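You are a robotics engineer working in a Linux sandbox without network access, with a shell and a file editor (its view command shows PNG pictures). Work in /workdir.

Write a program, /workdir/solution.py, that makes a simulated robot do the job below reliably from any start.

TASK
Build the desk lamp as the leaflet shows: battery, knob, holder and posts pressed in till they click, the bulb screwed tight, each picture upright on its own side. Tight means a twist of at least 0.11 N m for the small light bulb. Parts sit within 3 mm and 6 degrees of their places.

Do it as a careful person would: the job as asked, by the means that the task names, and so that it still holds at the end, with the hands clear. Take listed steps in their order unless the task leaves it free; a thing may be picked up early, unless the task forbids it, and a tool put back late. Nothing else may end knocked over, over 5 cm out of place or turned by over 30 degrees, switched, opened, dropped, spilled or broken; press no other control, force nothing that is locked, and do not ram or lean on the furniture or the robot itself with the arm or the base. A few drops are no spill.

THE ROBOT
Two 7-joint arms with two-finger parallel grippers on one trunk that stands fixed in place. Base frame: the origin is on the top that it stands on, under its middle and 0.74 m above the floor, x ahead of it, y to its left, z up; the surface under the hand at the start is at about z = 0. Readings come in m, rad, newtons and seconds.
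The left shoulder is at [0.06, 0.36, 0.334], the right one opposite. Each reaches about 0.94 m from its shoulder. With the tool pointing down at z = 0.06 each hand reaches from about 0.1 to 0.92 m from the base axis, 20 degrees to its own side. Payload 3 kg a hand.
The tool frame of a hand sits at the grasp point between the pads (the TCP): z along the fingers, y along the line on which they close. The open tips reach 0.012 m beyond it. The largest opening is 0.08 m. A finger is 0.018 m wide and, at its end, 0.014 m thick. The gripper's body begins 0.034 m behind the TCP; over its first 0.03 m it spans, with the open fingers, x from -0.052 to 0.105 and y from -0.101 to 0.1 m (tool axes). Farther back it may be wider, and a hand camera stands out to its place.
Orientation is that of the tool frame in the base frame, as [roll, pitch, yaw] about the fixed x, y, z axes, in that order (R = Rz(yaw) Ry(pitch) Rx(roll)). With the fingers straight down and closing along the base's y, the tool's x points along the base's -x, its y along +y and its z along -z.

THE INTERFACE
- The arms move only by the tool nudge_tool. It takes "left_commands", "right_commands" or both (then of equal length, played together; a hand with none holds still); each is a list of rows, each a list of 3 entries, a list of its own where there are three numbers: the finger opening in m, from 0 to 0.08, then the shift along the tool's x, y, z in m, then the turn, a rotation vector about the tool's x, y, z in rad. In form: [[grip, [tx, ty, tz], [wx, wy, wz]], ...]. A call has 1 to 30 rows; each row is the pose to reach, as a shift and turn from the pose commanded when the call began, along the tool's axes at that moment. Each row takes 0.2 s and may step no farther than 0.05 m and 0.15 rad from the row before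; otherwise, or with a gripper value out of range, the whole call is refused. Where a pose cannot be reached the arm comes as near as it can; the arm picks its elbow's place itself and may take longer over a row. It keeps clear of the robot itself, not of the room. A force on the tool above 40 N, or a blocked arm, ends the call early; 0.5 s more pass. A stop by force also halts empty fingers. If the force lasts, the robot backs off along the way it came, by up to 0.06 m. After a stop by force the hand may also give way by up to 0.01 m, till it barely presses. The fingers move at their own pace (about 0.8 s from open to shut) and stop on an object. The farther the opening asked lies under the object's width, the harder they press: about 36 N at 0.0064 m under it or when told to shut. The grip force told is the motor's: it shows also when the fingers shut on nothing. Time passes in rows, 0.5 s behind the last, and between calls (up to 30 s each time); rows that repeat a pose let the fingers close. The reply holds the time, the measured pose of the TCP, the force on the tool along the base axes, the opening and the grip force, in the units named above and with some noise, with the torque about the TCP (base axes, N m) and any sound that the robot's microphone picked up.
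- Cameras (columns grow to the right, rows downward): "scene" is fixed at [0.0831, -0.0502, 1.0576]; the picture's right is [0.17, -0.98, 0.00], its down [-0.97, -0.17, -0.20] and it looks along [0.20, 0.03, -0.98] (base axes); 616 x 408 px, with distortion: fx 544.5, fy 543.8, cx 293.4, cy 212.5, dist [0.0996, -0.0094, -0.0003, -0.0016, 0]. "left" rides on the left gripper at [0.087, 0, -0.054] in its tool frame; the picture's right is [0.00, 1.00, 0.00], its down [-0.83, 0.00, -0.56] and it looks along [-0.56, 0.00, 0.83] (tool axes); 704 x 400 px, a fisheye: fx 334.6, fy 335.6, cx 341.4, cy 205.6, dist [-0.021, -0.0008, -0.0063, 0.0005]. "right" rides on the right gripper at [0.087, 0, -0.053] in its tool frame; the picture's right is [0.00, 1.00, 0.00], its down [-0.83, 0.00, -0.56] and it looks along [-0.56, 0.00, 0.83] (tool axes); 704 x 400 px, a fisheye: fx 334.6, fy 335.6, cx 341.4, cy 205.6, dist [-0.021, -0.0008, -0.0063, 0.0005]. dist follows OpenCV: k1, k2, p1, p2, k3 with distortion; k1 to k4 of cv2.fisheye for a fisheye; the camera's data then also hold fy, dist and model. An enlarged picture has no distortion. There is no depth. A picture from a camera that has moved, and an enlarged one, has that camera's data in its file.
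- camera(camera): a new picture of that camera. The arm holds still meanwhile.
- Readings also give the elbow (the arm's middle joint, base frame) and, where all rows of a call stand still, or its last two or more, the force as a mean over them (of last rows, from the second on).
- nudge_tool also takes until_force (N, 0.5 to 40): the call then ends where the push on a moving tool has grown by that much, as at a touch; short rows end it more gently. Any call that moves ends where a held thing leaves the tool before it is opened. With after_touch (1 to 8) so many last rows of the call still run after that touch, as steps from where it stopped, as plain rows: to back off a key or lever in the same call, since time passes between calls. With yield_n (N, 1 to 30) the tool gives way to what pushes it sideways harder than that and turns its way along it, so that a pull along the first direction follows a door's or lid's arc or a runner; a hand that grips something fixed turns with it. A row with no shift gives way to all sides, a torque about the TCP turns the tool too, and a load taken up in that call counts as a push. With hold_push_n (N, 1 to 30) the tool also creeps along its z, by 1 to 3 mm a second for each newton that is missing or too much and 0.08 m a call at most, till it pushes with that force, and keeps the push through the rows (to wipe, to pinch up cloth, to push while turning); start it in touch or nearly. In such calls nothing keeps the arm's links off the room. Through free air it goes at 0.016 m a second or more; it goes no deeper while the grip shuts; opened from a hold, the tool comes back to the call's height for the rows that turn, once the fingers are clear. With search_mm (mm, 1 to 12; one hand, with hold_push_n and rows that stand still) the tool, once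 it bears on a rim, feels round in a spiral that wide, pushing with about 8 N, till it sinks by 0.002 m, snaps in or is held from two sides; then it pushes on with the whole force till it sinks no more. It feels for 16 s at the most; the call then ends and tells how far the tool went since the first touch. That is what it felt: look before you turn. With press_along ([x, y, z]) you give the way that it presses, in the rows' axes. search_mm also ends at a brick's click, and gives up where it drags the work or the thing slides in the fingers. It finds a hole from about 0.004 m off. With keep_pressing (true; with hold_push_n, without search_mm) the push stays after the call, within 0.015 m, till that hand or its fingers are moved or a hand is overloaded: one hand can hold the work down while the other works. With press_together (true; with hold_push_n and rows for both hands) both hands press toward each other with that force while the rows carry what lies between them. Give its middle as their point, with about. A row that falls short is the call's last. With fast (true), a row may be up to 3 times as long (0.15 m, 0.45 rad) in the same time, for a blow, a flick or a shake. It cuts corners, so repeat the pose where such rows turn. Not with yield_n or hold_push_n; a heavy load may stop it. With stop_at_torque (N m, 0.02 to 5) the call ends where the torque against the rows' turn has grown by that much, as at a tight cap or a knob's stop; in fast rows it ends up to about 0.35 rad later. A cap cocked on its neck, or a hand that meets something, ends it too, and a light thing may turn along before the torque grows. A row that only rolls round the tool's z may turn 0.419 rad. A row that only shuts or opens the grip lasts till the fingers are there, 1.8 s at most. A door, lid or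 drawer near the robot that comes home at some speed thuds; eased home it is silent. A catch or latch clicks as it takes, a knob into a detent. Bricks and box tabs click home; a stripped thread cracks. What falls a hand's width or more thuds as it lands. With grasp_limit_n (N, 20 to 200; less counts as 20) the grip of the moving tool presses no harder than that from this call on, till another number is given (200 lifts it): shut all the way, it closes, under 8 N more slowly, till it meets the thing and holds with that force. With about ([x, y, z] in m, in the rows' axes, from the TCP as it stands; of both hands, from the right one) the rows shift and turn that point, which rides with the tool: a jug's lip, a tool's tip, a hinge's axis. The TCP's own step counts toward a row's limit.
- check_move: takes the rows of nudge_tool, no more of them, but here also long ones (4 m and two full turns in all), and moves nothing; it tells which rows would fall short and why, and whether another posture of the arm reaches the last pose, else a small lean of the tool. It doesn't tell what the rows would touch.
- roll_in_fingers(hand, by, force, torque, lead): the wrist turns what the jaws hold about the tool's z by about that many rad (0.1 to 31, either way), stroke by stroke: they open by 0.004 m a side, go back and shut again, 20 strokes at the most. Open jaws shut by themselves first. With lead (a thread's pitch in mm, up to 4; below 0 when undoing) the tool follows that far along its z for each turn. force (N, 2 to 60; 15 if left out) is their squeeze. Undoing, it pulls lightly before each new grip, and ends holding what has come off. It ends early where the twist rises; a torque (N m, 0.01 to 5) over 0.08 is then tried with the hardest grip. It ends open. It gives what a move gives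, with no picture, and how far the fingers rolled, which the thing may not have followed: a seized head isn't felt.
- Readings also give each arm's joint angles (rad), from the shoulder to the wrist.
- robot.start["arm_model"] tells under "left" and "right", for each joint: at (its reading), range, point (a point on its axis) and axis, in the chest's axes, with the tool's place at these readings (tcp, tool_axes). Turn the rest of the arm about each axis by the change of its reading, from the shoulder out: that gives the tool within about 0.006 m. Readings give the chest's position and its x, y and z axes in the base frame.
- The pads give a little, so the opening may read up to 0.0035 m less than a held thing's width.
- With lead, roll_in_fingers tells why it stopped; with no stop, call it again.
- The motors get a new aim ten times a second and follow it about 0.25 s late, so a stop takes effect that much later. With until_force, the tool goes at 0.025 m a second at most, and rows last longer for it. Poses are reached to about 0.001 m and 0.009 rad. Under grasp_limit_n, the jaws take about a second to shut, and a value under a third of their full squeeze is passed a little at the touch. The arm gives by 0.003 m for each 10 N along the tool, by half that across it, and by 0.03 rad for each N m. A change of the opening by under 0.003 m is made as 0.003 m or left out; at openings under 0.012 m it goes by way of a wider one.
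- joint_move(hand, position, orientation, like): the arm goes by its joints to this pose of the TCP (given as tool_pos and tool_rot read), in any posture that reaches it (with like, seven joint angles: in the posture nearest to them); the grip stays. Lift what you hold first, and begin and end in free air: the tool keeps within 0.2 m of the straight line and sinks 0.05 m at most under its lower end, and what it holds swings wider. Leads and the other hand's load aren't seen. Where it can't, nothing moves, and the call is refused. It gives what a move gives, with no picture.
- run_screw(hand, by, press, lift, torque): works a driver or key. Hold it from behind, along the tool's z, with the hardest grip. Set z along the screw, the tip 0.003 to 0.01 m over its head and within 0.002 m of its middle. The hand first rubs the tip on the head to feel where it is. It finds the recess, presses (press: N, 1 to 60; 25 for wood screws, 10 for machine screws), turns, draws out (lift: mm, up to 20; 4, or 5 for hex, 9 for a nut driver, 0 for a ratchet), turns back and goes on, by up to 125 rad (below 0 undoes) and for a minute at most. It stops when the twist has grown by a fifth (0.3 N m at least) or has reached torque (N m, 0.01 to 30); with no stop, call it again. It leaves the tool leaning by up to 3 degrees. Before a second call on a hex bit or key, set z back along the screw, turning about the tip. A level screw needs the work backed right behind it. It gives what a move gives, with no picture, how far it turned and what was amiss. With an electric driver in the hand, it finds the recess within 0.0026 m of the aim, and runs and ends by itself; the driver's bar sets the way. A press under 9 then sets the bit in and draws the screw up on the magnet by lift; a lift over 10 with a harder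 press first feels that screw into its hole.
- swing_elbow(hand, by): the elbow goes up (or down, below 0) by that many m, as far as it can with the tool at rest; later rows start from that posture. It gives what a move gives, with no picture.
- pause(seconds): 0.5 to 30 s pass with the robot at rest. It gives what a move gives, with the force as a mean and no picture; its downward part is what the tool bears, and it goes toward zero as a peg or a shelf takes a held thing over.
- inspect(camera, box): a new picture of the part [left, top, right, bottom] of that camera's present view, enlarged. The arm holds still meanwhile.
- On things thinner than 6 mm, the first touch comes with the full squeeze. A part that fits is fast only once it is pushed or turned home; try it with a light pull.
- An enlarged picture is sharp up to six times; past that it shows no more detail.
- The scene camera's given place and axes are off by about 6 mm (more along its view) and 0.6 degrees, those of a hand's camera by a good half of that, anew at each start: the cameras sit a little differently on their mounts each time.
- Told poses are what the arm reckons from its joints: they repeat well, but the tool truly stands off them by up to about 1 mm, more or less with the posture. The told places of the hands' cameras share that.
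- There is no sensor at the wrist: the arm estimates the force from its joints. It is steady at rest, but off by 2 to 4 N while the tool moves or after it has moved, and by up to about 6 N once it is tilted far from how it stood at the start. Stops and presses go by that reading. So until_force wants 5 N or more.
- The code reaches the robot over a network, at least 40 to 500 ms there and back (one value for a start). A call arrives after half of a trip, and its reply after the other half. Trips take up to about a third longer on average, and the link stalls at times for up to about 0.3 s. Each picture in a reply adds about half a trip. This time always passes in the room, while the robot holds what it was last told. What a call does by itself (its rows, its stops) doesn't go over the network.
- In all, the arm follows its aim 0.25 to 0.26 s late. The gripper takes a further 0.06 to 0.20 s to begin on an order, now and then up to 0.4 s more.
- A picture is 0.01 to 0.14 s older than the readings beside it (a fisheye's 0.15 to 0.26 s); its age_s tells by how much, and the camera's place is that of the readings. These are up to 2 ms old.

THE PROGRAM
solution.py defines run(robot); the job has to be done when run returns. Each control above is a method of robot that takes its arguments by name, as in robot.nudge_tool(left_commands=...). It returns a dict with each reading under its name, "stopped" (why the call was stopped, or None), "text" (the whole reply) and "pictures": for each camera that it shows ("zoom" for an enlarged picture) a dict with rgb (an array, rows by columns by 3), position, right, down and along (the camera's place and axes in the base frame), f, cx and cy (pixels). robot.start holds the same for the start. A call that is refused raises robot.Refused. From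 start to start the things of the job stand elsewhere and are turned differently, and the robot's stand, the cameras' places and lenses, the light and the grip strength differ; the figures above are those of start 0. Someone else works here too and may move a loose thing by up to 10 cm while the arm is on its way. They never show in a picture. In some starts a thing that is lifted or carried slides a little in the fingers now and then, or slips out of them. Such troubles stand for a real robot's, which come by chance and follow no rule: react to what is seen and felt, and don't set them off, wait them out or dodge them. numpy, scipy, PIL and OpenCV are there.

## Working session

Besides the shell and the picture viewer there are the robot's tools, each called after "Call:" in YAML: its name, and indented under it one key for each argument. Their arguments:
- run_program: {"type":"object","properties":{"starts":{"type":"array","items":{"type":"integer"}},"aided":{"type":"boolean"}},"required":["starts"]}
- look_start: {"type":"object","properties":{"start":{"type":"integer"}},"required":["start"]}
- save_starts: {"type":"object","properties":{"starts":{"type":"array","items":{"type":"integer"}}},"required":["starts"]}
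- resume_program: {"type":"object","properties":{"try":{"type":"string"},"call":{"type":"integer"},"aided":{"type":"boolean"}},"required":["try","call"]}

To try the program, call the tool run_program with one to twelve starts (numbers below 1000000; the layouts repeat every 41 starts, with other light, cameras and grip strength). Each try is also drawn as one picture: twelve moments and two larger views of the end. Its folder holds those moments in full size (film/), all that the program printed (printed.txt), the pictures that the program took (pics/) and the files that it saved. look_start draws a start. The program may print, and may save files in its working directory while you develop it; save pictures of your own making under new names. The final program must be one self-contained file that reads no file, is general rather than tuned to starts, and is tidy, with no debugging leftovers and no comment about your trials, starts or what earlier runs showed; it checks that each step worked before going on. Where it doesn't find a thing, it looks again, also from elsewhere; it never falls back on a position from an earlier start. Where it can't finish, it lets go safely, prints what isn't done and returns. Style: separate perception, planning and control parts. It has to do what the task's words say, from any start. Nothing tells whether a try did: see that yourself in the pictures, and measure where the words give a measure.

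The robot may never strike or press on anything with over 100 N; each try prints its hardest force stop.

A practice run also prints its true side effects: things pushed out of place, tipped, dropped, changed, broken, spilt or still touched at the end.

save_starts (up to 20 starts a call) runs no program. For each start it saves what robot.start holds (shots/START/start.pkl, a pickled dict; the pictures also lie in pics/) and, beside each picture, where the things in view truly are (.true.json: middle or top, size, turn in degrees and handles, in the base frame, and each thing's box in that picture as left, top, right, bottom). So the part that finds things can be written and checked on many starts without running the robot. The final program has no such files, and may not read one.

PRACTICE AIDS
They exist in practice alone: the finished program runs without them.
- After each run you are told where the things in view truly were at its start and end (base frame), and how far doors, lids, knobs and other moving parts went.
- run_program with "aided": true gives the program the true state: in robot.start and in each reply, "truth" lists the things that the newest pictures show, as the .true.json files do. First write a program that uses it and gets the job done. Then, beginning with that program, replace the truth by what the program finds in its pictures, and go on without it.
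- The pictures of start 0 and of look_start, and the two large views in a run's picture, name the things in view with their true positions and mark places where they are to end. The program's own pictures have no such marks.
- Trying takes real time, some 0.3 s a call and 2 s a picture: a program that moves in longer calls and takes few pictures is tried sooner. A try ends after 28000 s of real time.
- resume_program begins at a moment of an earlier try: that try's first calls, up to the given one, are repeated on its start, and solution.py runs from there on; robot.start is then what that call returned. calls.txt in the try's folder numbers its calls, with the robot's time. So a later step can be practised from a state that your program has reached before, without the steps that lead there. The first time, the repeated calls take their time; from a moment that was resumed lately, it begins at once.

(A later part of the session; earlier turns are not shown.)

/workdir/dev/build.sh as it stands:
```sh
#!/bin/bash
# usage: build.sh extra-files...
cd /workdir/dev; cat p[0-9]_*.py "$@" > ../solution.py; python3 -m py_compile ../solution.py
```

```bash
cd /workdir/dev && cat p7_control.py
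```

```text
# ======================================================================================
# Control: moving the arms and taking pictures
# ======================================================================================

class Setback(Exception):
    """A step didn't work; it may be tried again. `weight` is how much patience it takes."""
    weight = 1


class Lost(Setback):
    """The named thing isn't where it was believed to be."""

    def __init__(self, name, how="isn't where it was"):
        super().__init__(f"the {name} {how}")
        self.name = name


class DeadEnd(Setback):
    """A search from all sides, or for any way on, has come to nothing."""
    weight = 4


class OutOfReach(Setback):
    """An arm couldn't follow its rows."""


class Link:
    """The connection to the robot, with its latest readings and the number of clicks heard so far."""

    def __init__(self, robot):
        self.robot, self.reading = robot, robot.start
        self.at_rest, self.clicks = True, 0

    def act(self, control, **arguments):
        try:
            reply = getattr(self.robot, control)(**arguments)
        except self.robot.Refused as refusal:
            raise Setback(f"{control} was refused: {refusal}") from refusal
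        self.reading = {**self.reading, **reply}
        self.at_rest = control in ("pause", "inspect")
        self.clicks += any(sound in str(reply.get("heard")) for sound in ("snap", "click"))
        return reply

    def rest(self):
        if not self.at_rest:
            self.act("pause", seconds=0.5)


class Arm:
    """One arm. `aim` is the tool pose from which the robot counts its rows.

    `part` is what it holds, and `load` that part's shape and pose in the tool frame."""

    WIDE, EMPTY, NO_LIMIT = 0.08, 1.0 * MM, 200

    def __init__(self, link, hand, chain):
        self.link, self.hand, self.chain = link, hand, chain
        self.aim, self.grip = self.pose, self.WIDE
        self.part, self.load, self.held_width = None, None, 0.0

    def read(self, name):
        return self.link.reading[f"{self.hand}_{name}"]

    @property
    def pose(self):
        pose = shift(*self.read("tool_pos"))
        pose[:3, :3] = Rotation.from_euler("xyz", self.read("tool_rot")).as_matrix()
        return pose

    @property
    def joints(self):
        return np.array(self.read("joint angles"))

    @property
    def width(self):
        return self.read("grip_width")

    @property
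    def held(self):
        """The load in the room's frame."""
        return Thing(self.load.shape, self.pose @ self.load.pose)

    @property
    def grasp(self):
        return Grasp(inv(self.load.pose), self.width)

    @property
    def bulk(self):
        balls = hand_spheres(self.width)
        return balls if self.load is None else np.vstack([balls, thing_spheres(self.load)])

    @property
    def fingers(self):
        return [Thing(FINGER, self.pose @ turn(z=side) @ shift(y=self.width / 2)) for side in (0, math.pi)]

    def hold(self, part, pose):
        self.part, self.load, self.held_width = part, Thing(part.shape, pose), self.width

    def forget_load(self):
        self.part = self.load = None

    def check_load(self):
        """Makes sure that what was held is still between the fingers."""
        if self.part and self.width < max(self.held_width - 0.003, self.EMPTY):
            self.link.act("pause", seconds=1.0)
            self.held_width, name = self.width, self.part.name
            if self.width < self.EMPTY:
                self.forget_load()
                raise Lost(name, "slipped out of the fingers")

    def _moved(self, reply, goal, options=()):
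        fell_short = "out of reach" in reply["text"]
        self.aim = self.pose if reply["stopped"] or fell_short or "hold_push_n" in options else goal
        self.check_load()
        if fell_short:
            raise OutOfReach(f"the {self.hand} arm fell short")
        if reply["stopped"] and not options:
            raise Setback(reply["stopped"])

    def play(self, poses, **options):
        """Runs the tool through the poses, one row each; tells whether it stopped short, as one of the options asks."""
        for first in range(0, len(poses), 30):
            batch = poses[first:first + 30]
            steps = [step_of(inv(self.aim) @ pose) for pose in batch]
            rows = [[self.grip, step[:3].tolist(), step[3:].tolist()] for step in steps]
            reply = self.link.act("nudge_tool", **{f"{self.hand}_commands": rows}, **options)
            self._moved(reply, batch[-1], options)
            if reply["stopped"]:
                return True
        return False

    def glide(self, goal, step=0.025, **options):
        """Takes the tool straight to a pose, by `step` a row."""
        move = step_of(inv(self.aim) @ goal)
        count = max(1, math.ceil(np.linalg.norm(move[:3]) / step), math.ceil(np.linalg.norm(move[3:]) / 0.1))
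        return self.play([self.aim @ step_pose(move * k / count) for k in range(1, count + 1)], **options)

    def rise(self, height, step=0.025):
        self.glide(shift(z=height) @ self.aim, step)

    def steer(self, goal, step=0.025, **options):
        """Glides from where the tool is measured to be, which takes out what it lags behind its aim."""
        self.link.rest()
        self.aim = self.pose
        return self.glide(goal, step, **options)

    def home_in(self, goal, tip):
        """Comes down onto a pose from just over it, again and again, till a point that rides with the tool stands true."""
        self.steer(shift(z=0.006) @ goal)
        for _ in range(4):
            self.play([shift(z=height) @ goal for height in (0.006, 0.006, 0.006, 0.003, 0.0)])
            self.link.rest()
            miss = (apply(self.pose, tip) - apply(goal, tip)) * (1, 1, 0)
            if np.linalg.norm(miss) < 0.35 * MM:
                return
            self.aim = shift(*0.7 * miss) @ self.aim

    def relax(self):
        """Takes off whatever push the tool is left with."""
        self.link.rest()
        self.glide(self.pose)

        self.grip = float(np.clip(opening, 0, self.WIDE))
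        self.play([self.aim])

    def shut(self):
        """Shuts the fingers on something; once more if they wedge, so that the robot stops them and gives way."""
        for _ in range(2):
            with suppress(Setback):
                self.set_grip(0.0)
                break
        self.link.rest()

    def let_go(self, opening, away):
        self.forget_load()
        self.set_grip(opening)
        self.glide(away)

    def roll(self, angle, twist, lead):
        """Turns what stands between the open fingers along a thread; returns how far, and whether the twist rose."""
        reply = self.link.act("roll_in_fingers", hand=self.hand, by=angle, torque=twist, lead=lead / MM)
        self.aim, self.grip = self.pose, self.width
        if reply["stopped"] and "twist" not in reply["stopped"]:
            raise Setback(reply["stopped"])
        return reply["fingers rolled"], bool(reply["stopped"])

    def wring(self, angle, squeeze, push):
        """Turns what stands between the open fingers while bearing down on it; returns the twist that was left."""
        opening, self.grip = self.grip, 0.0
        self.play([self.aim], grasp_limit_n=squeeze)
        self.play([self.aim @ turn(z=angle * share) for share in (0, 0, 0, 0, 0, 0.25, 0.5, 0.75, 1)], hold_push_n=push)
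        loaded, self.grip = self.read("torque")[2], opening
        self.play([self.aim], grasp_limit_n=self.NO_LIMIT)
        return loaded - self.read("torque")[2]

    def swing(self, stops):
        """Goes by the joints through the postures, in legs short enough to stay on the planned way."""
        for stop in stops:
            start = self.joints
            legs = math.ceil(joint_span(start, stop) / 0.85)
            for q in np.linspace(start, stop, legs + 1)[1:]:
                goal = self.chain.tool_at(q)[0]
                try:
                    reply = self.link.act("joint_move", hand=self.hand, position=goal[:3, 3].tolist(), like=q.tolist(),
                                          orientation=Rotation.from_matrix(goal[:3, :3]).as_euler("xyz").tolist())
                except Setback as refusal:
                    self.glide(shift(z=0.03) @ self.aim @ shift(z=-0.02), until_force=10.0)
                    raise OutOfReach(str(refusal)) from refusal
                self._moved(reply, goal)


class Eye:
    """A hand's camera. `mount` is its pose in the tool frame, put right by calibration."""

    def __init__(self, link, arm):
        self.link, self.arm = link, arm
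        self.lens = link.robot.start["pictures"][arm.hand]
        told = shift(*self.lens["position"])
        told[:3, :3] = Rotation.from_matrix(np.c_[self.lens["right"], self.lens["down"], self.lens["along"]]).as_matrix()
        self.mount, self.balance = inv(arm.pose) @ told, None

    def box_round(self, points, margin):
        """The part of the fisheye picture that shows the points (camera frame), with a margin in px."""
        lens, across = self.lens, np.linalg.norm(points[:, :2], axis=1, keepdims=True)
        angle = np.arctan2(across, points[:, 2:])
        bent = angle * (1 + sum(k * angle ** (2 * n + 2) for n, k in enumerate(lens["dist"])))
        pixels = points[:, :2] / np.maximum(across, 1e-9) * bent * (lens["f"], lens["fy"]) + (lens["cx"], lens["cy"])
        size = np.array(lens["rgb"].shape[1::-1])
        low = np.clip(pixels.min(0) - margin, size * (0.15, 0), size * (0.85, 1) - 60)
        high = np.clip(pixels.max(0) + margin, low + 60, size * (0.85, 1))
        return [int(v) for v in (*low, *high)]

    def snap(self, points, other):
        """A view of the given points of the room, or a wide one; the other arm's hand may be in the way."""
        self.link.rest()
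        pose = self.arm.pose @ self.mount
        seen = box(1.4, 1.4, (1, 1)) if points is None else apply(inv(pose), points)
        picture = self.link.act("inspect", camera=self.arm.hand, box=self.box_round(seen, 12))["pictures"]["zoom"]
        view = View(picture, pose, self.balance, [*self.arm.fingers, *other.fingers, Thing(PALM, other.pose)])
        self.balance = view.balance
        return view


class Crew:
    """Both arms with their cameras, and what they know of the room."""

    BUMP = 10.0

    def __init__(self, robot):
        self.link = Link(robot)
        chains = {hand: Chain(robot.start, hand) for hand in HANDS}
        self.arms = {hand: Arm(self.link, hand, chains[hand]) for hand in HANDS}
        self.eyes = {hand: Eye(self.link, self.arms[hand]) for hand in HANDS}
        self.world = World([chain.shoulder for chain in chains.values()])
        self.planner = Planner(self.world, chains)
        self.tactics = Tactics(self.planner)

    def body(self, hand):
        return self.planner.body(hand, self.arms[hand].joints, self.arms[hand].bulk)[0]

    def travel(self, hand, posture, alone=True):
        """Takes an arm to a posture along a free route; with `alone`, the other arm is parked first."""
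        arm, other = self.arms[hand], self.arms[OTHER[hand]]
        if alone:
            self.park(other.hand)
        if np.abs(arm.joints - posture).max() < 0.04:
            return
        route = self.planner.route(hand, arm.joints, posture, arm.bulk, self.body(other.hand))
        if route is None:
            raise Setback(f"the {hand} arm finds no free way")
        if route.rise:
            arm.rise(route.rise, 0.03)
        arm.swing(route.stops)
        if route.fall and arm.glide(shift(z=-route.fall) @ arm.aim, until_force=self.BUMP):
            arm.rise(0.04)
            raise Setback(f"the {hand} hand met something on its way down")

    def return_to(self, hand, tool, posture):
        """Takes the tool to a pose in free air: straight if it is near, else by way of a posture near that pose."""
        distance, angle = gap(self.arms[hand].pose, tool)
        if distance > 0.06 or angle > 0.1:
            self.travel(hand, posture)
        self.arms[hand].steer(tool)

    def park(self, hand):
        self.travel(hand, self.planner.homes[hand], alone=False)

    def look(self, hand, points=None):
        view = self.eyes[hand].snap(points, self.arms[OTHER[hand]])
        for arm in self.arms.values():
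            arm.check_load()
        return view

    def vantages(self, hand, cameras, alone=True):
        other = None if alone else self.body(OTHER[hand])
        return self.tactics.vantages(hand, cameras, self.eyes[hand].mount, self.arms[hand].bulk, other)
```

```bash
cd /workdir/dev && cat p8_scout.py
```

```text
# ======================================================================================
# Control: looking round, and keeping track of things
# ======================================================================================

UNSURVEYED = Shape(Solid(box((100, 800), 1100, (0, 270))),
                   bulk=[box((100, 560), 1100, (0, 135)), box((560, 800), 1100, (0, 270))])
LOOSE = {"base": BASE, "stand": FULL_STAND, "rack": FULL_RACK, "roof": ROOF,
         "battery": BATTERY, "knob": KNOB, "holder": HOLDER, "bulb": BULB}
# Hand, the place that it looks at, and the azimuth and slant of its view.
SURVEYS = [
    [("right", (0.33, -0.25), 0.0, 0.0), ("right", (0.43, -0.05), 0.0, 0.2),
     ("left", (0.43, 0.1), 0.0, 0.2), ("left", (0.33, 0.33), 0.0, 0.0)],
    [("left", (0.2, 0.1), -1.6, 0.3), ("right", (0.2, -0.1), 1.6, 0.3),
     ("right", (0.42, -0.3), -1.2, 0.4), ("left", (0.42, 0.3), 1.2, 0.4), ("left", (0.35, 0.62), 0.0, 0.0)]]


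class Scout:
    """Takes the cameras to where they are needed and puts what they show into the world."""

    def __init__(self, crew):
        self.crew, self.world = crew, crew.world

    def wide_views(self, survey):
        """Views of the table from high up; a hand that holds something leaves its share to the other."""
        views = []
        for hand, (x, y), azimuth, slant in survey:
            hand = OTHER[hand] if self.crew.arms[hand].part else hand
            cameras = [camera_pose((x, y, 0), distance, azimuth + more, slant)
                       for distance in (0.55, 0.5) for more in (0, 0.4, -0.4)]
            for _, _, posture in self.crew.vantages(hand, cameras)[:1]:
                self.crew.travel(hand, posture)
                views.append(self.crew.look(hand))
        return views

    def search_table(self, shapes, needed):
        """Looks for the named shapes, from more sides if a needed one is missing; returns those found and the views."""
        views, found = [], {}
        for survey in SURVEYS:
            views += self.wide_views(survey)
            found |= find_things(views, {n: s for n, s in shapes.items() if n not in found}, list(found.values()))
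            if not (missing := [name for name in needed if name not in found]):
                return found, views
        raise DeadEnd(f"not found: {', '.join(missing)}")

    def survey(self):
        """Calibrates the cameras on the lamp's base, then finds everything on the table."""
        self.world.put("unsurveyed", Thing(UNSURVEYED, np.eye(4)))
        for arm in self.crew.arms.values():
            arm.glide(shift(-0.05, 0, max(0.42 - arm.pose[2, 3], 0)) @ arm.aim, 0.045)
        base = self.search_table({"base": BASE}, ["base"])[0]["base"]
        for hand in HANDS:
            base = self.calibrate(hand, base)
        found, views = self.search_table(LOOSE, LOOSE)
        for name, thing in found.items():
            self.world.put(name, Thing(thing.shape.kind, thing.pose))
        for name, place in zip(POST_NAMES, STAND_PLACES):
            self.world.put(name, Thing(POST, found["stand"].pose @ shift(*np.array(place) * MM)), "stand")
        self.world.right_wall = (right_edge(views) or self.world.right_wall) + 0.005
        if leaflet := find_leaflet(views):
            self.world.put("leaflet", leaflet)
        self.read_rack()
        self.world.take("unsurveyed")

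    def resurvey(self, part, berths):
        """Looks over the table again, for what has gone astray and for whatever else has been moved.

        `berths` are the places that the part at hand may have fallen into, as poses in their carriers' frames."""
        world = self.world
        last_seen = [world.things[part.name]] if part.name in world.things else []
        if part.name in world.astray:
            world.take(part.name)
        shapes = {name: shape if name == "rack" else world.whole(name).shape
                  for name, shape in LOOSE.items() if name in world.things and not world.carriers[name]}
        found, views = self.search_table(shapes, world.astray & shapes.keys())
        for name, thing in found.items():
            before = world.things[name]
            end_for_end = name == "rack" and thing.pose[:3, 0] @ before.pose[:3, 0] < 0
            pose = thing.pose @ turn(z=math.pi * end_for_end)
            if name in world.astray or np.linalg.norm(apply(pose, before.shape.corners) - before.corners, axis=1).min() > 0.008:
                world.move(name, pose)
        if leaflet := find_leaflet(views):
            world.put("leaflet", leaflet)
        if part.name in world.astray and not self.in_berth(part, berths):
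            self.track_down(part, views, last_seen)
        world.astray.clear()

    def in_berth(self, part, berths):
        """Looks whether a lost part stands in one of its berths; each is struck off as it is looked at."""
        while berths:
            carrier, local = berths.popitem()
            thing, others = Thing(part.shape, self.world.things[carrier].pose @ local), self.world.others()
            for view in self.close_views(thing, (0.55, 0.55)):
                pose, match = in_seat(view, thing, others, LODGED)
                near = np.linalg.norm((pose - thing.pose)[:2, 3]) < 0.008
                if near and match > 0.35 and marks_shown(view, Thing(part.shape, pose), others) > -0.5:
                    wedged = gap(pose, thing.pose)[1] > 0.15
                    self.world.put(part.name, *((Thing(part.shape, pose), None) if wedged else (thing, carrier)))
                    return True
        return False

    def track_down(self, part, views, guesses):
        """Follows up the guesses and what wide views show of a lost part, and last of all looks into the lamp."""
        best, lamp = Find(0.0, None), self.world.things["base"].pose @ shift(0, LAMP_AXIS_Y * MM, 0.06)
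        for survey, more in (([], []), (SURVEYS[1], [Thing(part.shape, lamp @ shift(*-part.shape.middle))])):
            found = clues(self.wide_views(survey) or views, part.shape, self.world.others(), [] if survey else guesses)
            for lead in [lead for lead in found if self.world.is_open(lead.middle)][:4] + more:
                best = max(best, self.make_out(lead), key=lambda find: find.score)
                if best.score > 0.55:
                    break
            if best.score > 0.35:
                return self.world.put(part.name, best.thing)
        raise DeadEnd(f"the {part.name} isn't to be found")

    def make_out(self, lead):
        """How a lost part lies near a lead; if that isn't where the cameras were aimed, it is looked at once more."""
        find = Find(0.0, lead)
        for _ in range(2):
            lead, views = find.thing, list(self.close_views(find.thing, (0.05, 0.65, 0.65, 0.65)))
            find = study(views, lead, self.world.others()) if views else find
            if find.score < 0.2 or np.linalg.norm(find.thing.middle - lead.middle) < 0.02:
                break
        return find if self.world.is_open(find.thing.middle) else Find(0.0, lead)

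    def close_views(self, thing, slants, taken=()):
        """Yields a view of a thing at each slant, from sides that differ from each other and from the cameras `taken`."""
        for slant in slants:
            cameras = [camera_pose(thing.middle, 0.2 + thing.shape.radius + farther, azimuth, slant + more)
                       for azimuth in np.arange(-3, 3.2, 0.4) for farther, more in ((0, 0), (0.06, -0.2))]
            options = [(cost + 3 * self.crew.tactics.hidden_share(camera[:3, 3], thing) + 5 * camera[2, 3]
                        - 2 * min([0.8] + [np.linalg.norm(camera[:3, 2] - other[:3, 2]) for other in taken]), hand, posture)
                       for hand in HANDS for cost, camera, posture in self.crew.vantages(hand, cameras)]
            for _, hand, posture in sorted(options, key=lambda option: option[0])[:1]:
                self.crew.travel(hand, posture)
                view = self.crew.look(hand, grown(thing, 0.025))
                taken = [*taken, view.pose]
                yield view

    def calibrate(self, hand, base):
        """Views the base from several sides and corrects the camera's mount by it; returns the base as measured."""
        cameras = [camera_pose(base.middle, distance, azimuth, slant) for azimuth in np.arange(-3, 3.2, 0.4)
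                   for distance, slant in ((0.3, 0.05), (0.3, 0.35), (0.33, 0.6))]
        vantages, views = self.crew.vantages(hand, cameras), []
        for count in (4, 3, 3):
            chosen = []
            for _ in range(min(count, len(vantages))):
                taken = [view.pose for view in views] + [camera for _, camera, _ in chosen]
                novelty = [min([gap(camera, c)[1] + 5 * gap(camera, c)[0] for c in taken], default=0) - 1.5 * cost
                           for cost, camera, _ in vantages]
                chosen.append(vantages.pop(int(np.argmax(novelty))))
            for _, _, posture in sorted(chosen, key=lambda vantage: vantage[2][6]):
                self.crew.travel(hand, posture)
                views.append(self.crew.look(hand, base.corners))
            if result := calibrate(views, base):
                self.crew.eyes[hand].mount = self.crew.eyes[hand].mount @ result[0]
                return Thing(BASE, result[1])
        raise Setback(f"the {hand} camera can't be calibrated")

    def read_rack(self):
        """Looks at the panels' faces to tell which is which."""
        rack, views = self.world.things["rack"], []
        cameras = [camera_pose(rack.middle, 0.42, yaw_of(rack.pose) + side + more, slant)
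                   for side in (-math.pi / 2, math.pi / 2) for more in (0, 0.35, -0.35) for slant in (0.5, 0.75)]
        options = [(cost + camera[2, 3] * 5, hand, posture) for hand in HANDS
                   for cost, camera, posture in self.crew.vantages(hand, cameras)]
        for _, hand, posture in sorted(options, key=lambda option: option[0])[:4]:
            self.crew.travel(hand, posture)
            views.append(self.crew.look(hand, rack.corners))
            rack = Thing(RACK, refine(views, rack, rack.pose, NEARLY, 0.005)[0])
            if panels := panels_in(rack, views):
                self.world.put("rack", rack)
                for name, thing in panels.items():
                    self.world.put(name, thing, "rack")
                return
        raise Setback("the panels can't be told apart")

    def locate(self, hand, name):
        """Measures, from where the hand is, a thing that should be near its known pose."""
        world, arm = self.world, self.crew.arms[hand]
        name = "rack" if world.carriers[name] == "rack" else name
        if name in ("base", "rack"):
            world.move(name, flat_pose(*world.things[name].pose[:2, 3], yaw_of(world.things[name].pose)))
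        with_it = POST_NAMES if name == "base" and set(POST_NAMES) <= set(world.riders(name)) else []
        thing = joined(*[world.things[each] for each in (name, *with_it)])
        blockers = world.others(name, *with_it) + ([arm.held] if arm.part else [])
        pose, match = settle(self.crew.look(hand, thing.corners), thing, NEARLY, 0.004, blockers)
        if match < 0.55 and thing.shape in STANCES and not world.carriers[name] and name != "rack":
            view = self.crew.look(hand, thing.middle + box(*[0.1 + thing.shape.radius] * 2, 0.02))
            find = spot(view, thing.shape, thing.middle, 0.06, blockers)
            if find.score > 0.5:
                closer = settle(self.crew.look(hand, find.thing.corners), find.thing, NEARLY, 0.003, blockers)
                pose, match = closer if closer[1] > match else (pose, match)
        if match < 0.3:
            raise Lost(name)
        world.move(name, pose)

    def gauge(self, hand):
        """Measures how the hand's load sits in its fingers; if it can't be made out, looks whether it has swung far round."""
        arm = self.crew.arms[hand]
        view = self.crew.look(hand, grown(arm.held, 0.004 + 0.2 * arm.load.shape.radius))
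        pose, match = in_fingers(view, arm.held, arm.pose)
        if match < 0.45:
            swung = [Thing(arm.load.shape, arm.pose @ turn(y=0.4 * k) @ arm.load.pose) for k in (-3, -2, -1, 1, 2, 3)]
            view = self.crew.look(hand, np.vstack([thing.corners for thing in swung]))
            other = max((in_fingers(view, thing, arm.pose) for thing in swung), key=lambda fit: fit[1])
            pose, match = other if other[1] > max(match + 0.15, 0.45) else (pose, match)
        if match > 0.3:
            arm.load.pose = inv(arm.pose) @ pose

    def gauge_across(self, hand):
        """Measures a hand's load with the other hand's camera, which can see it from the pads' side."""
        arm, other = self.crew.arms[hand], OTHER[hand]
        cameras = [camera_pose(arm.held.middle, 0.28, yaw_of(arm.pose) + side + more, slant)
                   for side in (-math.pi / 2, math.pi / 2) for more in (0, 0.5, -0.5, 1, -1) for slant in (0.8, 1.1)]
        for _, _, posture in sorted(self.crew.vantages(other, cameras, alone=False), key=lambda vantage: vantage[0])[:1]:
            self.crew.travel(other, posture, alone=False)
            pose, match = in_fingers(self.crew.look(other, grown(arm.held, 0.03)), arm.held, arm.pose, IN_OTHER_HAND)
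            self.crew.park(other)
            if match > 0.4:
                thing = Thing(arm.load.shape, pose)
                pose, _ = refine([self.crew.look(hand, grown(thing, 0.01))], thing, arm.pose, IN_HAND, 0.002)
                arm.load.pose = inv(arm.pose) @ pose

    def confirm(self, hand, name):
        """Makes sure that a part that was let go is in its seat; returns by how much its highest corner stands proud."""
        thing, others = self.world.things[name], self.world.others(name)
        first = self.crew.look(hand, grown(thing, 0.012))
        for view in itertools.chain([first], self.close_views(thing, (0.5, 0.5), [first.pose])):
            pose, match = in_seat(view, thing, others)
            off = inv(thing.pose) @ pose
            if match > 0.35 and np.linalg.norm(off[:2, 3]) < 0.0025 and gap(thing.pose, pose)[1] < 0.1:
                return off[2, 3] + max(0.0, lean_of(off) - 0.02) * np.linalg.norm(thing.shape.high[:2])
        self.world.take(name)
        raise Lost(name, "doesn't stand at its seat")
```

```bash
cd /workdir/dev && head -c 29000 p9_build.py
```

```text
# ======================================================================================
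# Control: building the lamp
# ======================================================================================

TOUCH = 8.0


class Fitting:
    """One attempt to make a held part fast in its seat."""

    PRESS, TIGHT, LEAD, THREAD = 32.0, 0.11, 2.8 * MM, 5 * math.pi
    HOME, MOUTHS = 2.0 * MM, {"click": 1.3 * MM, "screw": 4 * MM, "slide": 5 * MM, "loose": 5 * MM}
    PECKS = 0.8 * MM * np.array([(0, 0), (0, 1), (0, -1), (1, 0), (-1, 0), (0, 2), (0, -2), (0, 0)])

    def __init__(self, crew, scout, part, reach):
        self.crew, self.scout, self.part, self.reach = crew, scout, part, reach
        self.world, self.arm = crew.world, crew.arms[reach.hand]
        self.seat = inv(self.world.things["base"].pose) @ reach.pose
        self.aside = (0.0, 0.0)
        self.clicks_before, self.turned, self.fast, self.tool = crew.link.clicks, 0.0, False, reach.tool

    @property
    def place(self):
        return self.world.things["base"].pose @ self.seat

    @property
    def proud(self):
        return (inv(self.place) @ self.arm.held.pose)[2, 3]

    @property
    def on_rim(self):
        return self.proud > self.part.entry - self.MOUTHS[self.part.fit] and not self.clicked

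    @property
    def clicked(self):
        return self.crew.link.clicks > self.clicks_before

    def over(self, height):
        """The tool pose that holds the part at a height over its seat, or a little aside of it."""
        x, y = self.aside
        return shift(z=height) @ self.place @ shift(x + self.part.draw / 3, y) @ inv(self.arm.load.pose)

    def gauge_panel(self):
        """Measures a panel where its lower end, which is hard to tell from the base's wood, shows against the table.

        Seen edge on, it shows that it has slid, but not how far: that takes a look from the side."""
        near = max(np.array([(35.5, 0, 3), (-35.5, 0, 3)]) * MM, key=lambda end: apply(self.arm.load.pose, end)[0])
        self.arm.glide(self.crew.tactics.backdrop(self.reach, apply(self.arm.load.pose, near)))
        before = self.arm.load.middle
        self.scout.gauge(self.arm.hand)
        if np.linalg.norm(self.arm.load.middle - before) > 0.003:
            self.scout.gauge_across(self.arm.hand)
        self.arm.glide(self.reach.before, 0.015)

    def line_up(self):
        """Brings the part to just over its seat; False if a close look shows that the reach has to be planned anew."""
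        arm, part = self.arm, self.part
        self.crew.travel(arm.hand, self.reach.posture)
        if part.fit == "slide":
            self.gauge_panel()
        for height in (0.016, 0.008):
            self.scout.locate(arm.hand, "base")
            if part.fit != "slide":
                self.scout.gauge(arm.hand)
            distance, angle = gap(self.over(self.reach.short), self.reach.tool)
            if distance > 0.008 or angle > 0.1:
                return False
            if arm.steer(self.over(part.entry + height), until_force=TOUCH):
                arm.rise(0.02)
                raise Setback(f"the {part.name} met something over its seat")
        return True

    def lower(self):
        """Lowers the part till it bears: slowly through the mouth and over the last stretch."""
        entry, end = self.part.entry, self.reach.short - 0.002
        heights = [*np.arange(entry + 0.001, entry - 0.004, -0.0012), *np.arange(entry - 0.005, 0.012, -0.008),
                   *np.arange(min(entry - 0.005, 0.01), end, -0.002), end]
        for _ in range(3):
            rest = [self.over(height) for height in heights if height < self.proud or height == end]
            if not self.arm.play(rest, until_force=TOUCH) or self.part.fit != "slide" or self.on_rim or self.proud < self.HOME:
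                return

    def hook_in(self):
        """Dips one long edge of the battery into its narrow clip, brings it up against that side and rights it there."""
        def tilted(side, across, height, lean):
            edge = shift(y=side * BATTERY.high[1])
            return (self.place @ shift(self.part.draw / 3, side * across * MM, self.part.entry + height * MM)
                    @ edge @ turn(x=-side * lean) @ inv(edge) @ inv(self.arm.load.pose))

        steps = [(-2, 6, 0.1), (-2, 5, 0.2), *[(-2, height, 0.2) for height in (3, 1, -0.5, -2, -2)],
                 *[(across, -2, 0.2) for across in (-1, 0, 1, 1.5, 1.5)], *[(1.5, -2, lean) for lean in (0.15, 0.1, 0.05, 0)]]
        paths = {side: np.array([tilted(side, *step) for step in steps]) for side in (1, -1)}
        rooms = {side: self.crew.planner.hand_room(path, hand_spheres(self.arm.width)).min() for side, path in paths.items()}
        side = max(rooms, key=rooms.get)
        if rooms[side] > 0:
            self.arm.play(paths[side], until_force=2 * TOUCH)
            self.world.move("base", shift(*side * 1.0 * MM * self.place[:3, 1]) @ self.world.things["base"].pose)
            self.arm.steer(self.over(self.proud))
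            self.lower()

    def find_mouth(self):
        """Lowers the part; as long as it lands on the rim, lifts it and tries a little aside."""
        for x, y in self.PECKS:
            if not self.on_rim:
                return
            self.aside = (2 * x if self.part.fit == "slide" else x, y)
            self.arm.home_in(self.over(self.part.entry + 0.002), self.arm.load.pose[:3, 3])
            self.lower()

    def draw_back(self, distance):
        if distance:
            self.arm.glide(shift(*-distance * self.place[:3, 0]) @ self.arm.aim, 0.001)

    def insert(self, second_way):
        """Lowers the part and presses what has to click; the second way is to rub round on the rim for the way in."""
        arm, fit, short = self.arm, self.part.fit, self.reach.short
        if self.part.shape is BATTERY and not second_way:
            self.hook_in()
        self.find_mouth()
        if second_way and fit in ("click", "loose") and self.on_rim:
            arm.play([arm.aim] * 5, hold_push_n=12.0, search_mm=2.5, press_along=(-arm.pose[2, :3]).tolist())
        if fit == "click" and not self.clicked:
            arm.relax()
            self.draw_back(self.part.draw)
            arm.glide(shift(z=short - 0.012 - self.proud) @ arm.aim, 0.0015, until_force=self.PRESS * (0.6 if short else 1))
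        arm.relax()
        if fit in ("click", "loose") and not self.clicked:
            self.scout.gauge(arm.hand)
        if self.on_rim or self.proud > 0.05:
            arm.rise(self.part.entry + 0.012 - self.proud)
            raise Setback(f"the {self.part.name} didn't go in")

    def release(self):
        self.tool, self.fast = self.arm.aim, self.part.fit in ("slide", "loose") or self.part.fit == "click" and self.clicked
        self.world.put(self.part.name, Thing(self.part.shape, self.place), "base")
        self.arm.let_go(self.reach.grasp.opening, shift(z=0.06) @ self.tool)

    def over_globe(self, height=0.0):
        """The tool pose, upright and turned as the hand is now, from which the bulb is screwed."""
        x, y, z = apply(self.place, (0, 0, 0.048 + height))
        return flat_pose(x, y, yaw_of(self.arm.pose @ FINGERS_DOWN), z) @ FINGERS_DOWN

    def come_to_globe(self, height=0.0):
        if self.arm.steer(self.over_globe(height), until_force=2 * TOUCH):
            self.arm.rise(0.05)
            raise Setback("the fingers don't get round the bulb")

    def straddle_globe(self):
        """Brings the open fingers round the globe and back to where a stroke begins; returns that stroke's length."""
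        first, length, blocked = self.crew.tactics.stroke(self.arm.hand, self.arm.joints, self.over_globe(), self.arm.grip)
        self.come_to_globe(0.08 * blocked)
        with suppress(OutOfReach):
            self.arm.glide(self.over_globe(0.08 * blocked) @ turn(z=first))
        self.come_to_globe()
        return length

    def screw(self):
        """Runs the bulb down its thread, then tightens it under a push that keeps the light base from turning along."""
        arm, stopped, firm = self.arm, False, 0
        arm.grip = 0.05
        arm.steer(self.over_globe(0.04))
        while not stopped and (free_run := self.THREAD - 1.2 - self.turned) > 0.1:
            rolled, stopped = arm.roll(min(self.straddle_globe(), free_run), self.TIGHT, self.LEAD)
            self.turned += rolled
        for _ in range(14):
            angle = min(self.straddle_globe(), 0.37)
            firm = firm + 1 if arm.wring(angle, squeeze=28.0, push=13.0) > 2 * self.TIGHT else 0
            self.turned += angle
            self.fast = firm >= (1 if self.turned > self.THREAD + 0.2 else 4)
            if self.fast:
                break
        arm.rise(0.06)

    def press_home(self):
        """Presses a part that is all but in its seat down with a fingertip."""
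        arm, tool = self.arm, self.tool
        tip = np.array([np.clip(-0.3 * tool[2, 0], -0.009, 0.009), 0.005, 0.012])
        on_top = shift(*apply(self.place, (self.part.draw, 0, self.part.shape.high[2])) - apply(tool, tip)) @ tool
        arm.steer(shift(z=0.04) @ on_top)
        arm.set_grip(0.0)
        arm.steer(shift(z=-0.002) @ on_top, until_force=TOUCH)
        self.draw_back(2 * self.part.draw)
        arm.steer(shift(z=-0.014) @ arm.aim, 0.002, until_force=self.PRESS if self.part.fit == "click" else 12.0)
        arm.rise(0.05)
        arm.set_grip(0.04)
        self.fast = self.clicked

    def make_sure(self):
        """Screws or presses the part home unless it is fast, and looks at it in its seat; tells whether it is home."""
        arm, part = self.arm, self.part
        for _ in range(3):
            if not self.fast:
                self.crew.return_to(arm.hand, shift(z=0.06) @ self.tool, self.reach.posture)
                self.scout.locate(arm.hand, "base")
                self.screw() if part.fit == "screw" else self.press_home()
            self.scout.locate(arm.hand, "base")
            proud = self.scout.confirm(arm.hand, part.name)
            down = proud < self.HOME or self.turned > 0.9 * self.THREAD
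            if {"click": self.clicked, "screw": self.fast and down}.get(part.fit, down):
                return True
            self.fast = False
        self.world.put(part.name, Thing(part.shape, shift(z=proud) @ self.place))
        return False


class Builder:
    """Brings part after part from where it lies to its seat."""

    PATIENCE, STEPS_A_PART, FUMBLES = 16, 60, 4

    def __init__(self, robot):
        self.crew = Crew(robot)
        self.scout = Scout(self.crew)
        self.world, self.tactics, self.arms = self.crew.world, self.crew.tactics, self.crew.arms
        self.to_do, self.source, self.berths, self.fitting = list(STEPS), None, {}, None
        self.fumbles = self.snatches = 0

    @property
    def holder(self):
        """The arm that holds a part, or None."""
        return next((arm for arm in self.arms.values() if arm.part), None)

    def close_on(self, arm, part, grasp, pose):
        """Goes straight in to the grasp, shuts the fingers and makes sure that the part is between them.

        For the thin edges of a panel that lies flat, the fingertips go on down till they touch."""
        tool = pose @ grasp.pose
        arm.grip = grasp.opening
        if arm.steer(tool @ shift(z=-0.035), until_force=TOUCH) or arm.steer(tool, 0.003, until_force=TOUCH):
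            if gap(arm.pose, tool)[0] > (0.008 if grasp.rough else 0.0025):
                arm.glide(arm.aim @ shift(z=-0.04))
                raise Lost(part.name, "or something else was in the fingers' way")
            arm.steer(arm.pose @ shift(z=-0.3 * MM))
        elif part.fit == "slide" and grasp.width > 0.06:
            arm.glide(shift(z=-0.005) @ tool, 0.001, until_force=TOUCH)
            arm.relax()
        arm.shut()
        if not max(0.0 if grasp.rough else grasp.width - 0.0036, arm.EMPTY) < arm.width < grasp.width + 0.002:
            arm.let_go(grasp.opening, tool @ shift(z=-0.06))
            raise Lost(part.name, "didn't come to lie between the fingers")
        in_hand = inv(arm.pose) @ pose
        in_hand[1, 3] -= apply(in_hand, grasp.pose[:3, 3])[1]
        arm.hold(part, in_hand)

    def pick(self, part, reach):
        """Picks the part up, unless a close look shows that the reach has to be planned anew."""
        arm = self.arms[reach.hand]
        self.crew.travel(reach.hand, reach.posture)
        arm.set_grip(reach.grasp.gape)
        self.scout.locate(reach.hand, part.name)
        pose = self.world.things[part.name].pose
        distance, angle = gap(pose @ reach.grasp.pose, reach.tool)
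        if distance < 0.005 and angle < 0.1 and self.tactics.feasible([replace(reach, pose=pose)], [part.name]):
            self.close_on(arm, part, reach.grasp, pose)
            self.source, self.fumbles = (pose, self.world.carriers[part.name]), 0
            self.world.take(part.name)
            arm.rise(0.045, 0.012)

    def snatch(self, part, reach):
        """Picks the part up by a rough grasp, after which it has to be laid down and looked at anew."""
        arm, self.snatches = self.arms[reach.hand], self.snatches + 1
        self.crew.travel(reach.hand, reach.posture)
        arm.set_grip(reach.grasp.opening)
        self.close_on(arm, part, reach.grasp, reach.pose)
        self.source, self.fumbles = None, self.FUMBLES
        self.world.take(part.name)
        arm.glide(shift(z=0.01) @ arm.aim, 0.005)
        arm.glide(arm.aim @ shift(z=-0.04), 0.012)

    def drag(self, part, reach, pull):
        """Draws a part along the table under the shut fingertips; after that it has to be looked at anew."""
        arm, self.snatches = self.arms[reach.hand], 0
        self.crew.travel(reach.hand, reach.posture)
        arm.set_grip(0.0)
        arm.steer(shift(z=0.008) @ reach.tool, until_force=TOUCH)
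        if arm.steer(shift(z=-0.008) @ reach.tool, 0.002, until_force=TOUCH):
            arm.glide(shift(*pull) @ arm.aim, 0.0035, hold_push_n=TOUCH, press_along=(-arm.pose[2, :3]).tolist())
        arm.rise(0.06)
        arm.set_grip(arm.WIDE)
        self.world.astray.add(part.name)

    def put_down(self, part, reach):
        arm = self.arms[reach.hand]
        self.crew.travel(reach.hand, reach.posture)
        self.scout.gauge(reach.hand)
        if gap(reach.pose @ inv(arm.load.pose), reach.pose @ reach.grasp.pose)[0] > 0.004:
            return
        arm.steer(shift(z=reach.short - 0.5 * MM) @ reach.pose @ inv(arm.load.pose), until_force=6.0)
        put_back = self.source and reach.pose is self.source[0]
        self.world.put(part.name, Thing(part.shape, reach.pose), self.source[1] if put_back else None)
        arm.let_go(reach.grasp.opening, arm.aim @ shift(z=-0.06))
        arm.set_grip(reach.grasp.gape)
        if self.fumbles >= self.FUMBLES:
            self.world.astray.add(part.name)
        else:
            self.scout.locate(reach.hand, part.name)
        self.fumbles = 0

    def hand_over(self, part, give, take):
        giver, taker = self.arms[give.hand], self.arms[take.hand]
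        self.crew.travel(give.hand, give.posture)
        giver.steer(give.tool)
        self.crew.travel(take.hand, take.posture, alone=False)
        taker.set_grip(take.grasp.gape)
        self.scout.gauge(give.hand)
        view = self.crew.look(take.hand, grown(giver.held, 0.008))
        pose, match = in_fingers(view, giver.held, giver.pose, IN_OTHER_HAND)
        pose = pose if match > 0.3 else giver.held.pose
        distance, angle = gap(pose @ take.grasp.pose, take.tool)
        giver.load.pose = inv(giver.pose) @ pose
        if distance < 0.008 and angle < 0.12 and self.tactics.clearance(giver.grasp, take.grasp) > 2 * MM:
            self.close_on(taker, part, take.grasp, pose)
            giver.let_go(give.grasp.opening, giver.aim @ shift(z=-0.06))

    def seat(self, part, reach):
        """Lines the part up over its seat, lowers it in and lets go."""
        fitting = Fitting(self.crew, self.scout, part, reach)
        self.fitting, self.berths["base"] = fitting, fitting.seat
        if fitting.line_up():
            fitting.insert(second_way=self.fumbles % 2 == 1)
            fitting.release()

    def shove(self, name, reach, push):
        """Pushes a thing along the table with open fingers, unless a close look shows that it stands elsewhere."""
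        arm = self.arms[reach.hand]
        self.crew.travel(reach.hand, reach.posture)
        arm.set_grip(arm.WIDE)
        self.scout.locate(reach.hand, name)
        pose = self.world.things[name].pose
        if gap(pose @ reach.grasp.pose, reach.tool)[0] > 0.005:
            return
        arm.set_grip(reach.grasp.opening)
        if arm.steer(reach.tool, until_force=TOUCH):
            arm.rise(0.06)
            raise Setback(f"the fingers don't get down beside the {name}")
        arm.glide(shift(*push + 0.009 * unit(push)) @ arm.aim, 0.003, until_force=20.0)
        pushed = max((arm.pose[:3, 3] - reach.tool[:3, 3]) @ unit(push) - 0.009, 0.0)
        self.world.move(name, shift(*pushed * unit(push)) @ pose)
        self.tactics.leeway[name] -= pushed
        arm.glide(shift(*-0.006 * unit(push)) @ arm.aim)
        arm.rise(0.06)
        arm.set_grip(arm.WIDE)
        self.scout.locate(reach.hand, name)

    def way_down(self, arm, finals):
        """A reach that lays the arm's load down: where it can be taken further, or back, or at least on a free place."""
        load = arm.part, arm.hand, arm.grasp
        return (self.tactics.resting_place(*load, finals) or self.source and cheapest(self.tactics.laying(*load, [self.source[0]]))
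                or self.tactics.last_resort(*load))

    def way_out(self, part):
        """A step that gets a loose part out of an awkward place: a snatch, or a drag where snatches don't do it."""
        snatch = self.tactics.snatch(part)
        if (not snatch or self.snatches > 1) and (drag := self.tactics.dragging(part)):
            return self.drag, part, *drag
        return snatch and (self.snatch, part, snatch)

    def way_to_get(self, part, finals):
        """The next step toward holding a part: a proper pick, or else something that makes one possible."""
        pick = self.tactics.pick(part, self.world.things[part.name].pose, finals).reach
        loose = any(finals.values()) and not self.world.carriers[part.name]
        if loose and (not pick or self.fumbles >= self.FUMBLES) and (way := self.way_out(part)):
            return way
        if pick:
            return self.pick, part, pick
        return (shove := self.tactics.shove(part)) and (self.shove, *shove)

    def way_on(self, part, arm, finals):
        """The next step with a held part; after too many setbacks with one grasp, it is laid down for a new one."""
        if self.fumbles < self.FUMBLES:
            if ways := self.tactics.seatings(part, arm.hand, [arm.grasp]):
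                return self.seat, part, min(ways, key=lambda way: way.cost + 0.7 * joint_span(arm.joints, way.posture))
            if meeting := self.tactics.meeting(part, arm.hand, arm.grasp, finals):
                return self.hand_over, part, *meeting
        return (reach := self.way_down(arm, finals)) and (self.put_down, part, reach)

    def advance(self, part):
        """Takes the part one step toward its seat, and notes the reaches of a step that fails."""
        finals = self.tactics.final_grasps(part)
        if not (plan := self.way_on(part, self.holder, finals) if self.holder else self.way_to_get(part, finals)):
            raise DeadEnd(f"there is no way on with the {part.name}")
        step, *arguments = plan
        try:
            step(*arguments)
        except Setback as setback:
            failures = self.tactics.barred if isinstance(setback, OutOfReach) else self.tactics.tried
            failures += [argument for argument in arguments if isinstance(argument, Reach)]
            raise

    def is_seated(self, part):
        return self.world.carriers.get(part.name) == "base"

    def fit(self, part):
        """Works at one part till it is seated; looks over the table again when things go astray or setbacks pile up."""
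        self.tactics.tried, self.tactics.barred, self.berths, self.fumbles, self.snatches = [], [], {}, 0, 0
        if carrier := self.world.carriers[part.name]:
            self.berths[carrier] = inv(self.world.things[carrier].pose) @ self.world.things[part.name].pose
        setbacks, doubtful = 0, False
        for _ in range(self.STEPS_A_PART):
            try:
                if self.world.astray or doubtful:
                    doubtful = False
                    self.scout.resurvey(part, self.berths)
                if not self.is_seated(part):
                    self.advance(part)
                elif self.fitting.make_sure():
                    return
                else:
                    raise Setback(f"the {part.name} stands proud")
            except Setback as setback:
                print(f"Setback: {setback}")
                setbacks += setback.weight
                self.fumbles += 1
                doubtful = setbacks % 4 == 3 or isinstance(setback, DeadEnd)
                if isinstance(setback, Lost) and not (self.holder and setback.name == part.name):
                    self.world.astray.add(setback.name)
                if setbacks >= self.PATIENCE:
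                    break
        raise Setback(f"the {part.name} couldn't be fitted")

    def build(self):
        for attempts_left in (2, 1, 0):
            try:
                self.scout.survey()
                break
            except Setback as setback:
                print(f"Setback: {setback}")
                if not attempts_left:
                    raise
        while self.to_do:
            self.fit(self.to_do[0])
            self.to_do.pop(0)

    def withdraw(self):
        """Lays down whatever is still held, if need be right where it is, and takes both hands clear."""
        for _ in range(3):
            with suppress(Setback):
                if (arm := self.holder) and (reach := self.way_down(arm, self.tactics.final_grasps(arm.part))):
                    self.put_down(arm.part, reach)
        if arm := self.holder:
            with suppress(Setback):
                arm.glide(shift(z=-arm.pose[2, 3]) @ arm.aim, until_force=6.0)
            with suppress(Setback):
                arm.let_go(arm.WIDE, shift(z=0.06) @ arm.aim)
        for hand in 2 * HANDS:
            with suppress(Setback):
                self.crew.park(hand)


def run(robot):
    builder = Builder(robot)
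    try:
        builder.build()
        print("The lamp is built.")
    except Exception as trouble:
        print(f"Stopped: {trouble}. Not fitted: {', '.join(part.name for part in builder.to_do)}.")
    builder.withdraw()
```

```bash
cd /workdir/dev && tail -c +29001 p9_build.py; cat x_debug.py
```

```text
# ---- development hooks (not part of the final program) ----
import pickle, time, sys, traceback, os
np.set_printoptions(precision=2, suppress=True, linewidth=170)
_D = dict(calls=0, fits=0, crew=None, t0=time.time())
_logf = open('log.txt', 'w', buffering=1); _print0 = print
def print(*a, **k):
    _print0(*a, **k, file=_logf)
    if str(a[0]).startswith(('Stopped', 'The lamp')): _print0(*a)
def _who(n=2):
    f = sys._getframe(n); names = []
    while f and len(names) < 6:
        if f.f_code.co_name not in ('act', 'play', 'glide', 'steer', 'swing', '_act', 'rise', '_moved', 'rest', 'set_grip', '<genexpr>', '<module>', 'run', '_run', 'wrapper'): names.append(f.f_code.co_name)
        f = f.f_back
    return names[0] if names else ''
_act0 = Link.act
def _act(self, control, **a):
    _D['calls'] += 1
    r = _act0(self, control, **a)
    if r.get('truth'):
        with open('truth.pkl', 'ab') as f: pickle.dump((_D['calls'], r['truth']), f)
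    if control == 'inspect':
        if r.get('heard'): print('     heard at inspect', r['heard'])
        return r
    hand = a.get('hand') or ('left' if 'left_commands' in a else 'right' if 'right_commands' in a else _D.get('hand', 'left'))
    _D['hand'] = hand
    extra = {k: v[:60] if isinstance(v, str) else v for k, v in r.items() if k not in _D.setdefault('keys', set(self.robot.start)) and k not in ('truth',) and 'mean force' not in k and 'joints allow' not in k and not k.startswith('stop')}
    opts = {k: v for k, v in a.items() if k not in ('left_commands', 'right_commands', 'position', 'orientation', 'like', 'hand', 'seconds')}
    rows = a.get(hand + '_commands')
    print('%4d %6.1f %-9s %-5s %-10s' % (_D['calls'], r['clock'], _who(), hand, control[:10]), np.array(r[hand + '_tool_pos']) * 1e3, 'F', np.array(r[hand + '_force']).round(1),
          'Mz %.2f w %.1f g %.0f' % (r[hand + '_torque'][2], r[hand + '_grip_width'] * 1e3, r[hand + '_grasp_force']),
          ('rows %d %s' % (len(rows), np.r_[rows[-1][1], rows[-1][2]] * 1e3)) if rows else '', opts or '', extra or '', (r['stopped'] or '').replace('the force on the tool changed by as much as was asked', 'force').split('; the commanded')[0])
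    with open('texts.txt', 'a') as f: f.write('--- %d %s\n%s\n' % (_D['calls'], control, r['text']))
    return r
Link.act = _act
_snap0 = Eye.snap
def _snap(self, *a, **k):
    v = _snap0(self, *a, **k); v.call = _D['calls']; v.hand = self.arm.hand; v.tool = self.arm.pose
    return v
Eye.snap = _snap
def _name(shape):
    for k, v in list(globals().items()) + list(PANELS.items()):
        if v is shape: return k
    return shape.pieces and [(type(p).__name__, p.points, p.colour, p.traced) for p in shape.pieces]
_refine0 = refine
def refine(views, thing, frame, spread, reach, blockers=()):
    pose, match = _refine0(views, thing, frame, spread, reach, blockers)
    who = sys._getframe(1).f_code.co_name
    who = sys._getframe(2).f_code.co_name if who == 'settle' else who
    if who not in ('respin', 'spot', 'find_leaflet', 'in_fingers', 'in_seat', 'study'): _record(who, views, thing, frame, spread, reach, blockers, pose, match)
    return pose, match
_inf0 = in_fingers
def in_fingers(view, held, tool, spread=IN_HAND):
    pose, match = _inf0(view, held, tool, spread); _record('gauge' if spread is IN_HAND else 'taker', [view], held, tool, spread, .002, [], pose, match); return pose, match
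_ins0 = in_seat
def in_seat(view, thing, blockers, spread=SEATED):
    pose, match = _ins0(view, thing, blockers, spread); _record('confirm' if spread is SEATED else 'berth', [view], thing, thing.pose, spread, .003, blockers, pose, match); return pose, match
_study0 = study
def study(views, lead, known):
    t0 = time.process_time(); find = _study0(views, lead, known); print('     study score %.2f at' % find.score, find.thing.middle * 1e3, 'z axis', find.thing.pose[:3, 2], '%.0fs' % (time.process_time() - t0))
    for v in views: _record('study', [v], lead, lead.pose, TUMBLED, .005, known, find.thing.pose, match_of(v, lead.shape, find.thing.pose, known))
    return find
_leads0 = leads
def leads(views, shape, known):
    t0 = time.process_time(); out = _leads0(views, shape, known); print('     leads', [(t.middle[:2] * 1e3).round().tolist() for t in out[:6]], '%.0fs' % (time.process_time() - t0)); return out
def _record(who, views, thing, frame, spread, reach, blockers, pose, match):
        _D['fits'] += 1; v = views[-1]
        d = step_of(inv(frame) @ pose @ inv(thing.pose) @ frame)
        print('     fit %d (call %d) %s %s match %.2f moved' % (_D['fits'], v.call, who, str(_name(thing.shape))[:8], match), d * 1e3)
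        with open('fits.pkl', 'ab') as f:
            pickle.dump(dict(n=_D['fits'], call=v.call, who=who, shape=_name(thing.shape), prior=thing.pose, pose=pose, frame=frame, spread=spread, reach=reach, match=match,
                             blockers=[(_name(b.shape), b.pose) for b in blockers], hands=[(_name(b.shape), b.pose) for b in v.hands], cam=v.pose, f=v.f, c=v.centre, tool=v.tool,
                             balance=v.balance, jpg=cv2.imencode('.jpg', v.rgb, [cv2.IMWRITE_JPEG_QUALITY, 97])[1]), f)
_wide0 = Scout.wide_views
def _wide(self, survey):
    vs = _wide0(self, survey)
    for v in vs:
        with open('wide.pkl', 'ab') as f:
            pickle.dump(dict(call=v.call, hands=[(_name(b.shape), b.pose) for b in v.hands], cam=v.pose, f=v.f, c=v.centre, balance=v.balance, jpg=cv2.imencode('.jpg', v.rgb, [cv2.IMWRITE_JPEG_QUALITY, 97])[1]), f)
    return vs
Scout.wide_views = _wide
_run0 = run
def run(robot):
    try: _run0(robot)
    except Exception:
        print('Error', traceback.format_exc()); _print0(traceback.format_exc()[-600:])
    print('===== end after call', _D['calls'], 'cpu %.0f real %.0f' % (time.process_time(), time.time() - _D['t0']))
_fit0 = Builder.fit
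def _fit(self, part):
    _D['crew'] = self.crew
    c = self.crew
    print('=====', part.name, 'after call', _D['calls'], 'cpu %.0f real %.0f' % (time.process_time(), time.time() - _D['t0']))
    state = dict(things={n: (_name(t.shape), t.pose) for n, t in c.world.things.items()}, carriers=dict(c.world.carriers), wall=c.world.right_wall, calls=_D['calls'],
                 eyes={h: (e.mount, e.balance, {k: v for k, v in e.lens.items()}) for h, e in c.eyes.items()}, start={k: v for k, v in c.link.robot.start.items() if k != 'pictures'} if 'start' not in _D else _D['start'],
                 grips={h: a.grip for h, a in c.arms.items()}, part=part.name)
    pickle.dump(state, open('state_%s.pkl' % part.name.replace(' ', ''), 'wb'))
    return _fit0(self, part)
Builder.fit = _fit
def _shape(n): return PANELS[n] if n in PANELS else globals()[n]
def restore(robot, path):
    st = pickle.load(open(path, 'rb')); _D['start'] = st['start']; _D['calls'] = st['calls']
    now = dict(robot.start)
    robot.start.setdefault('arm_model', st['start']['arm_model'])
    robot.start['pictures'] = {h: st['eyes'][h][2] for h in HANDS}
    for k, v in st['start'].items(): robot.start.setdefault(k, v)
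    b = Builder(robot); c = b.crew
    c.link.act('pause', seconds=.5)
    for h in HANDS:
        c.eyes[h].mount, c.eyes[h].balance, _ = st['eyes'][h]; c.arms[h].grip = st['grips'][h]; c.arms[h].aim = c.arms[h].pose
    for n, (s, p) in st['things'].items(): c.world.put(n, Thing(_shape(s), p), st['carriers'][n])
    c.world.right_wall = st['wall']
    return b, [p.name for p in STEPS].index(st['part'])
```

```bash
cd /workdir/dev && ./build.sh x_debug.py && wc -l ../solution.py && df -h /workdir | tail -1
```

```text
2863 ../solution.py
/dev/vda        252G   12G   70G  15% /
```

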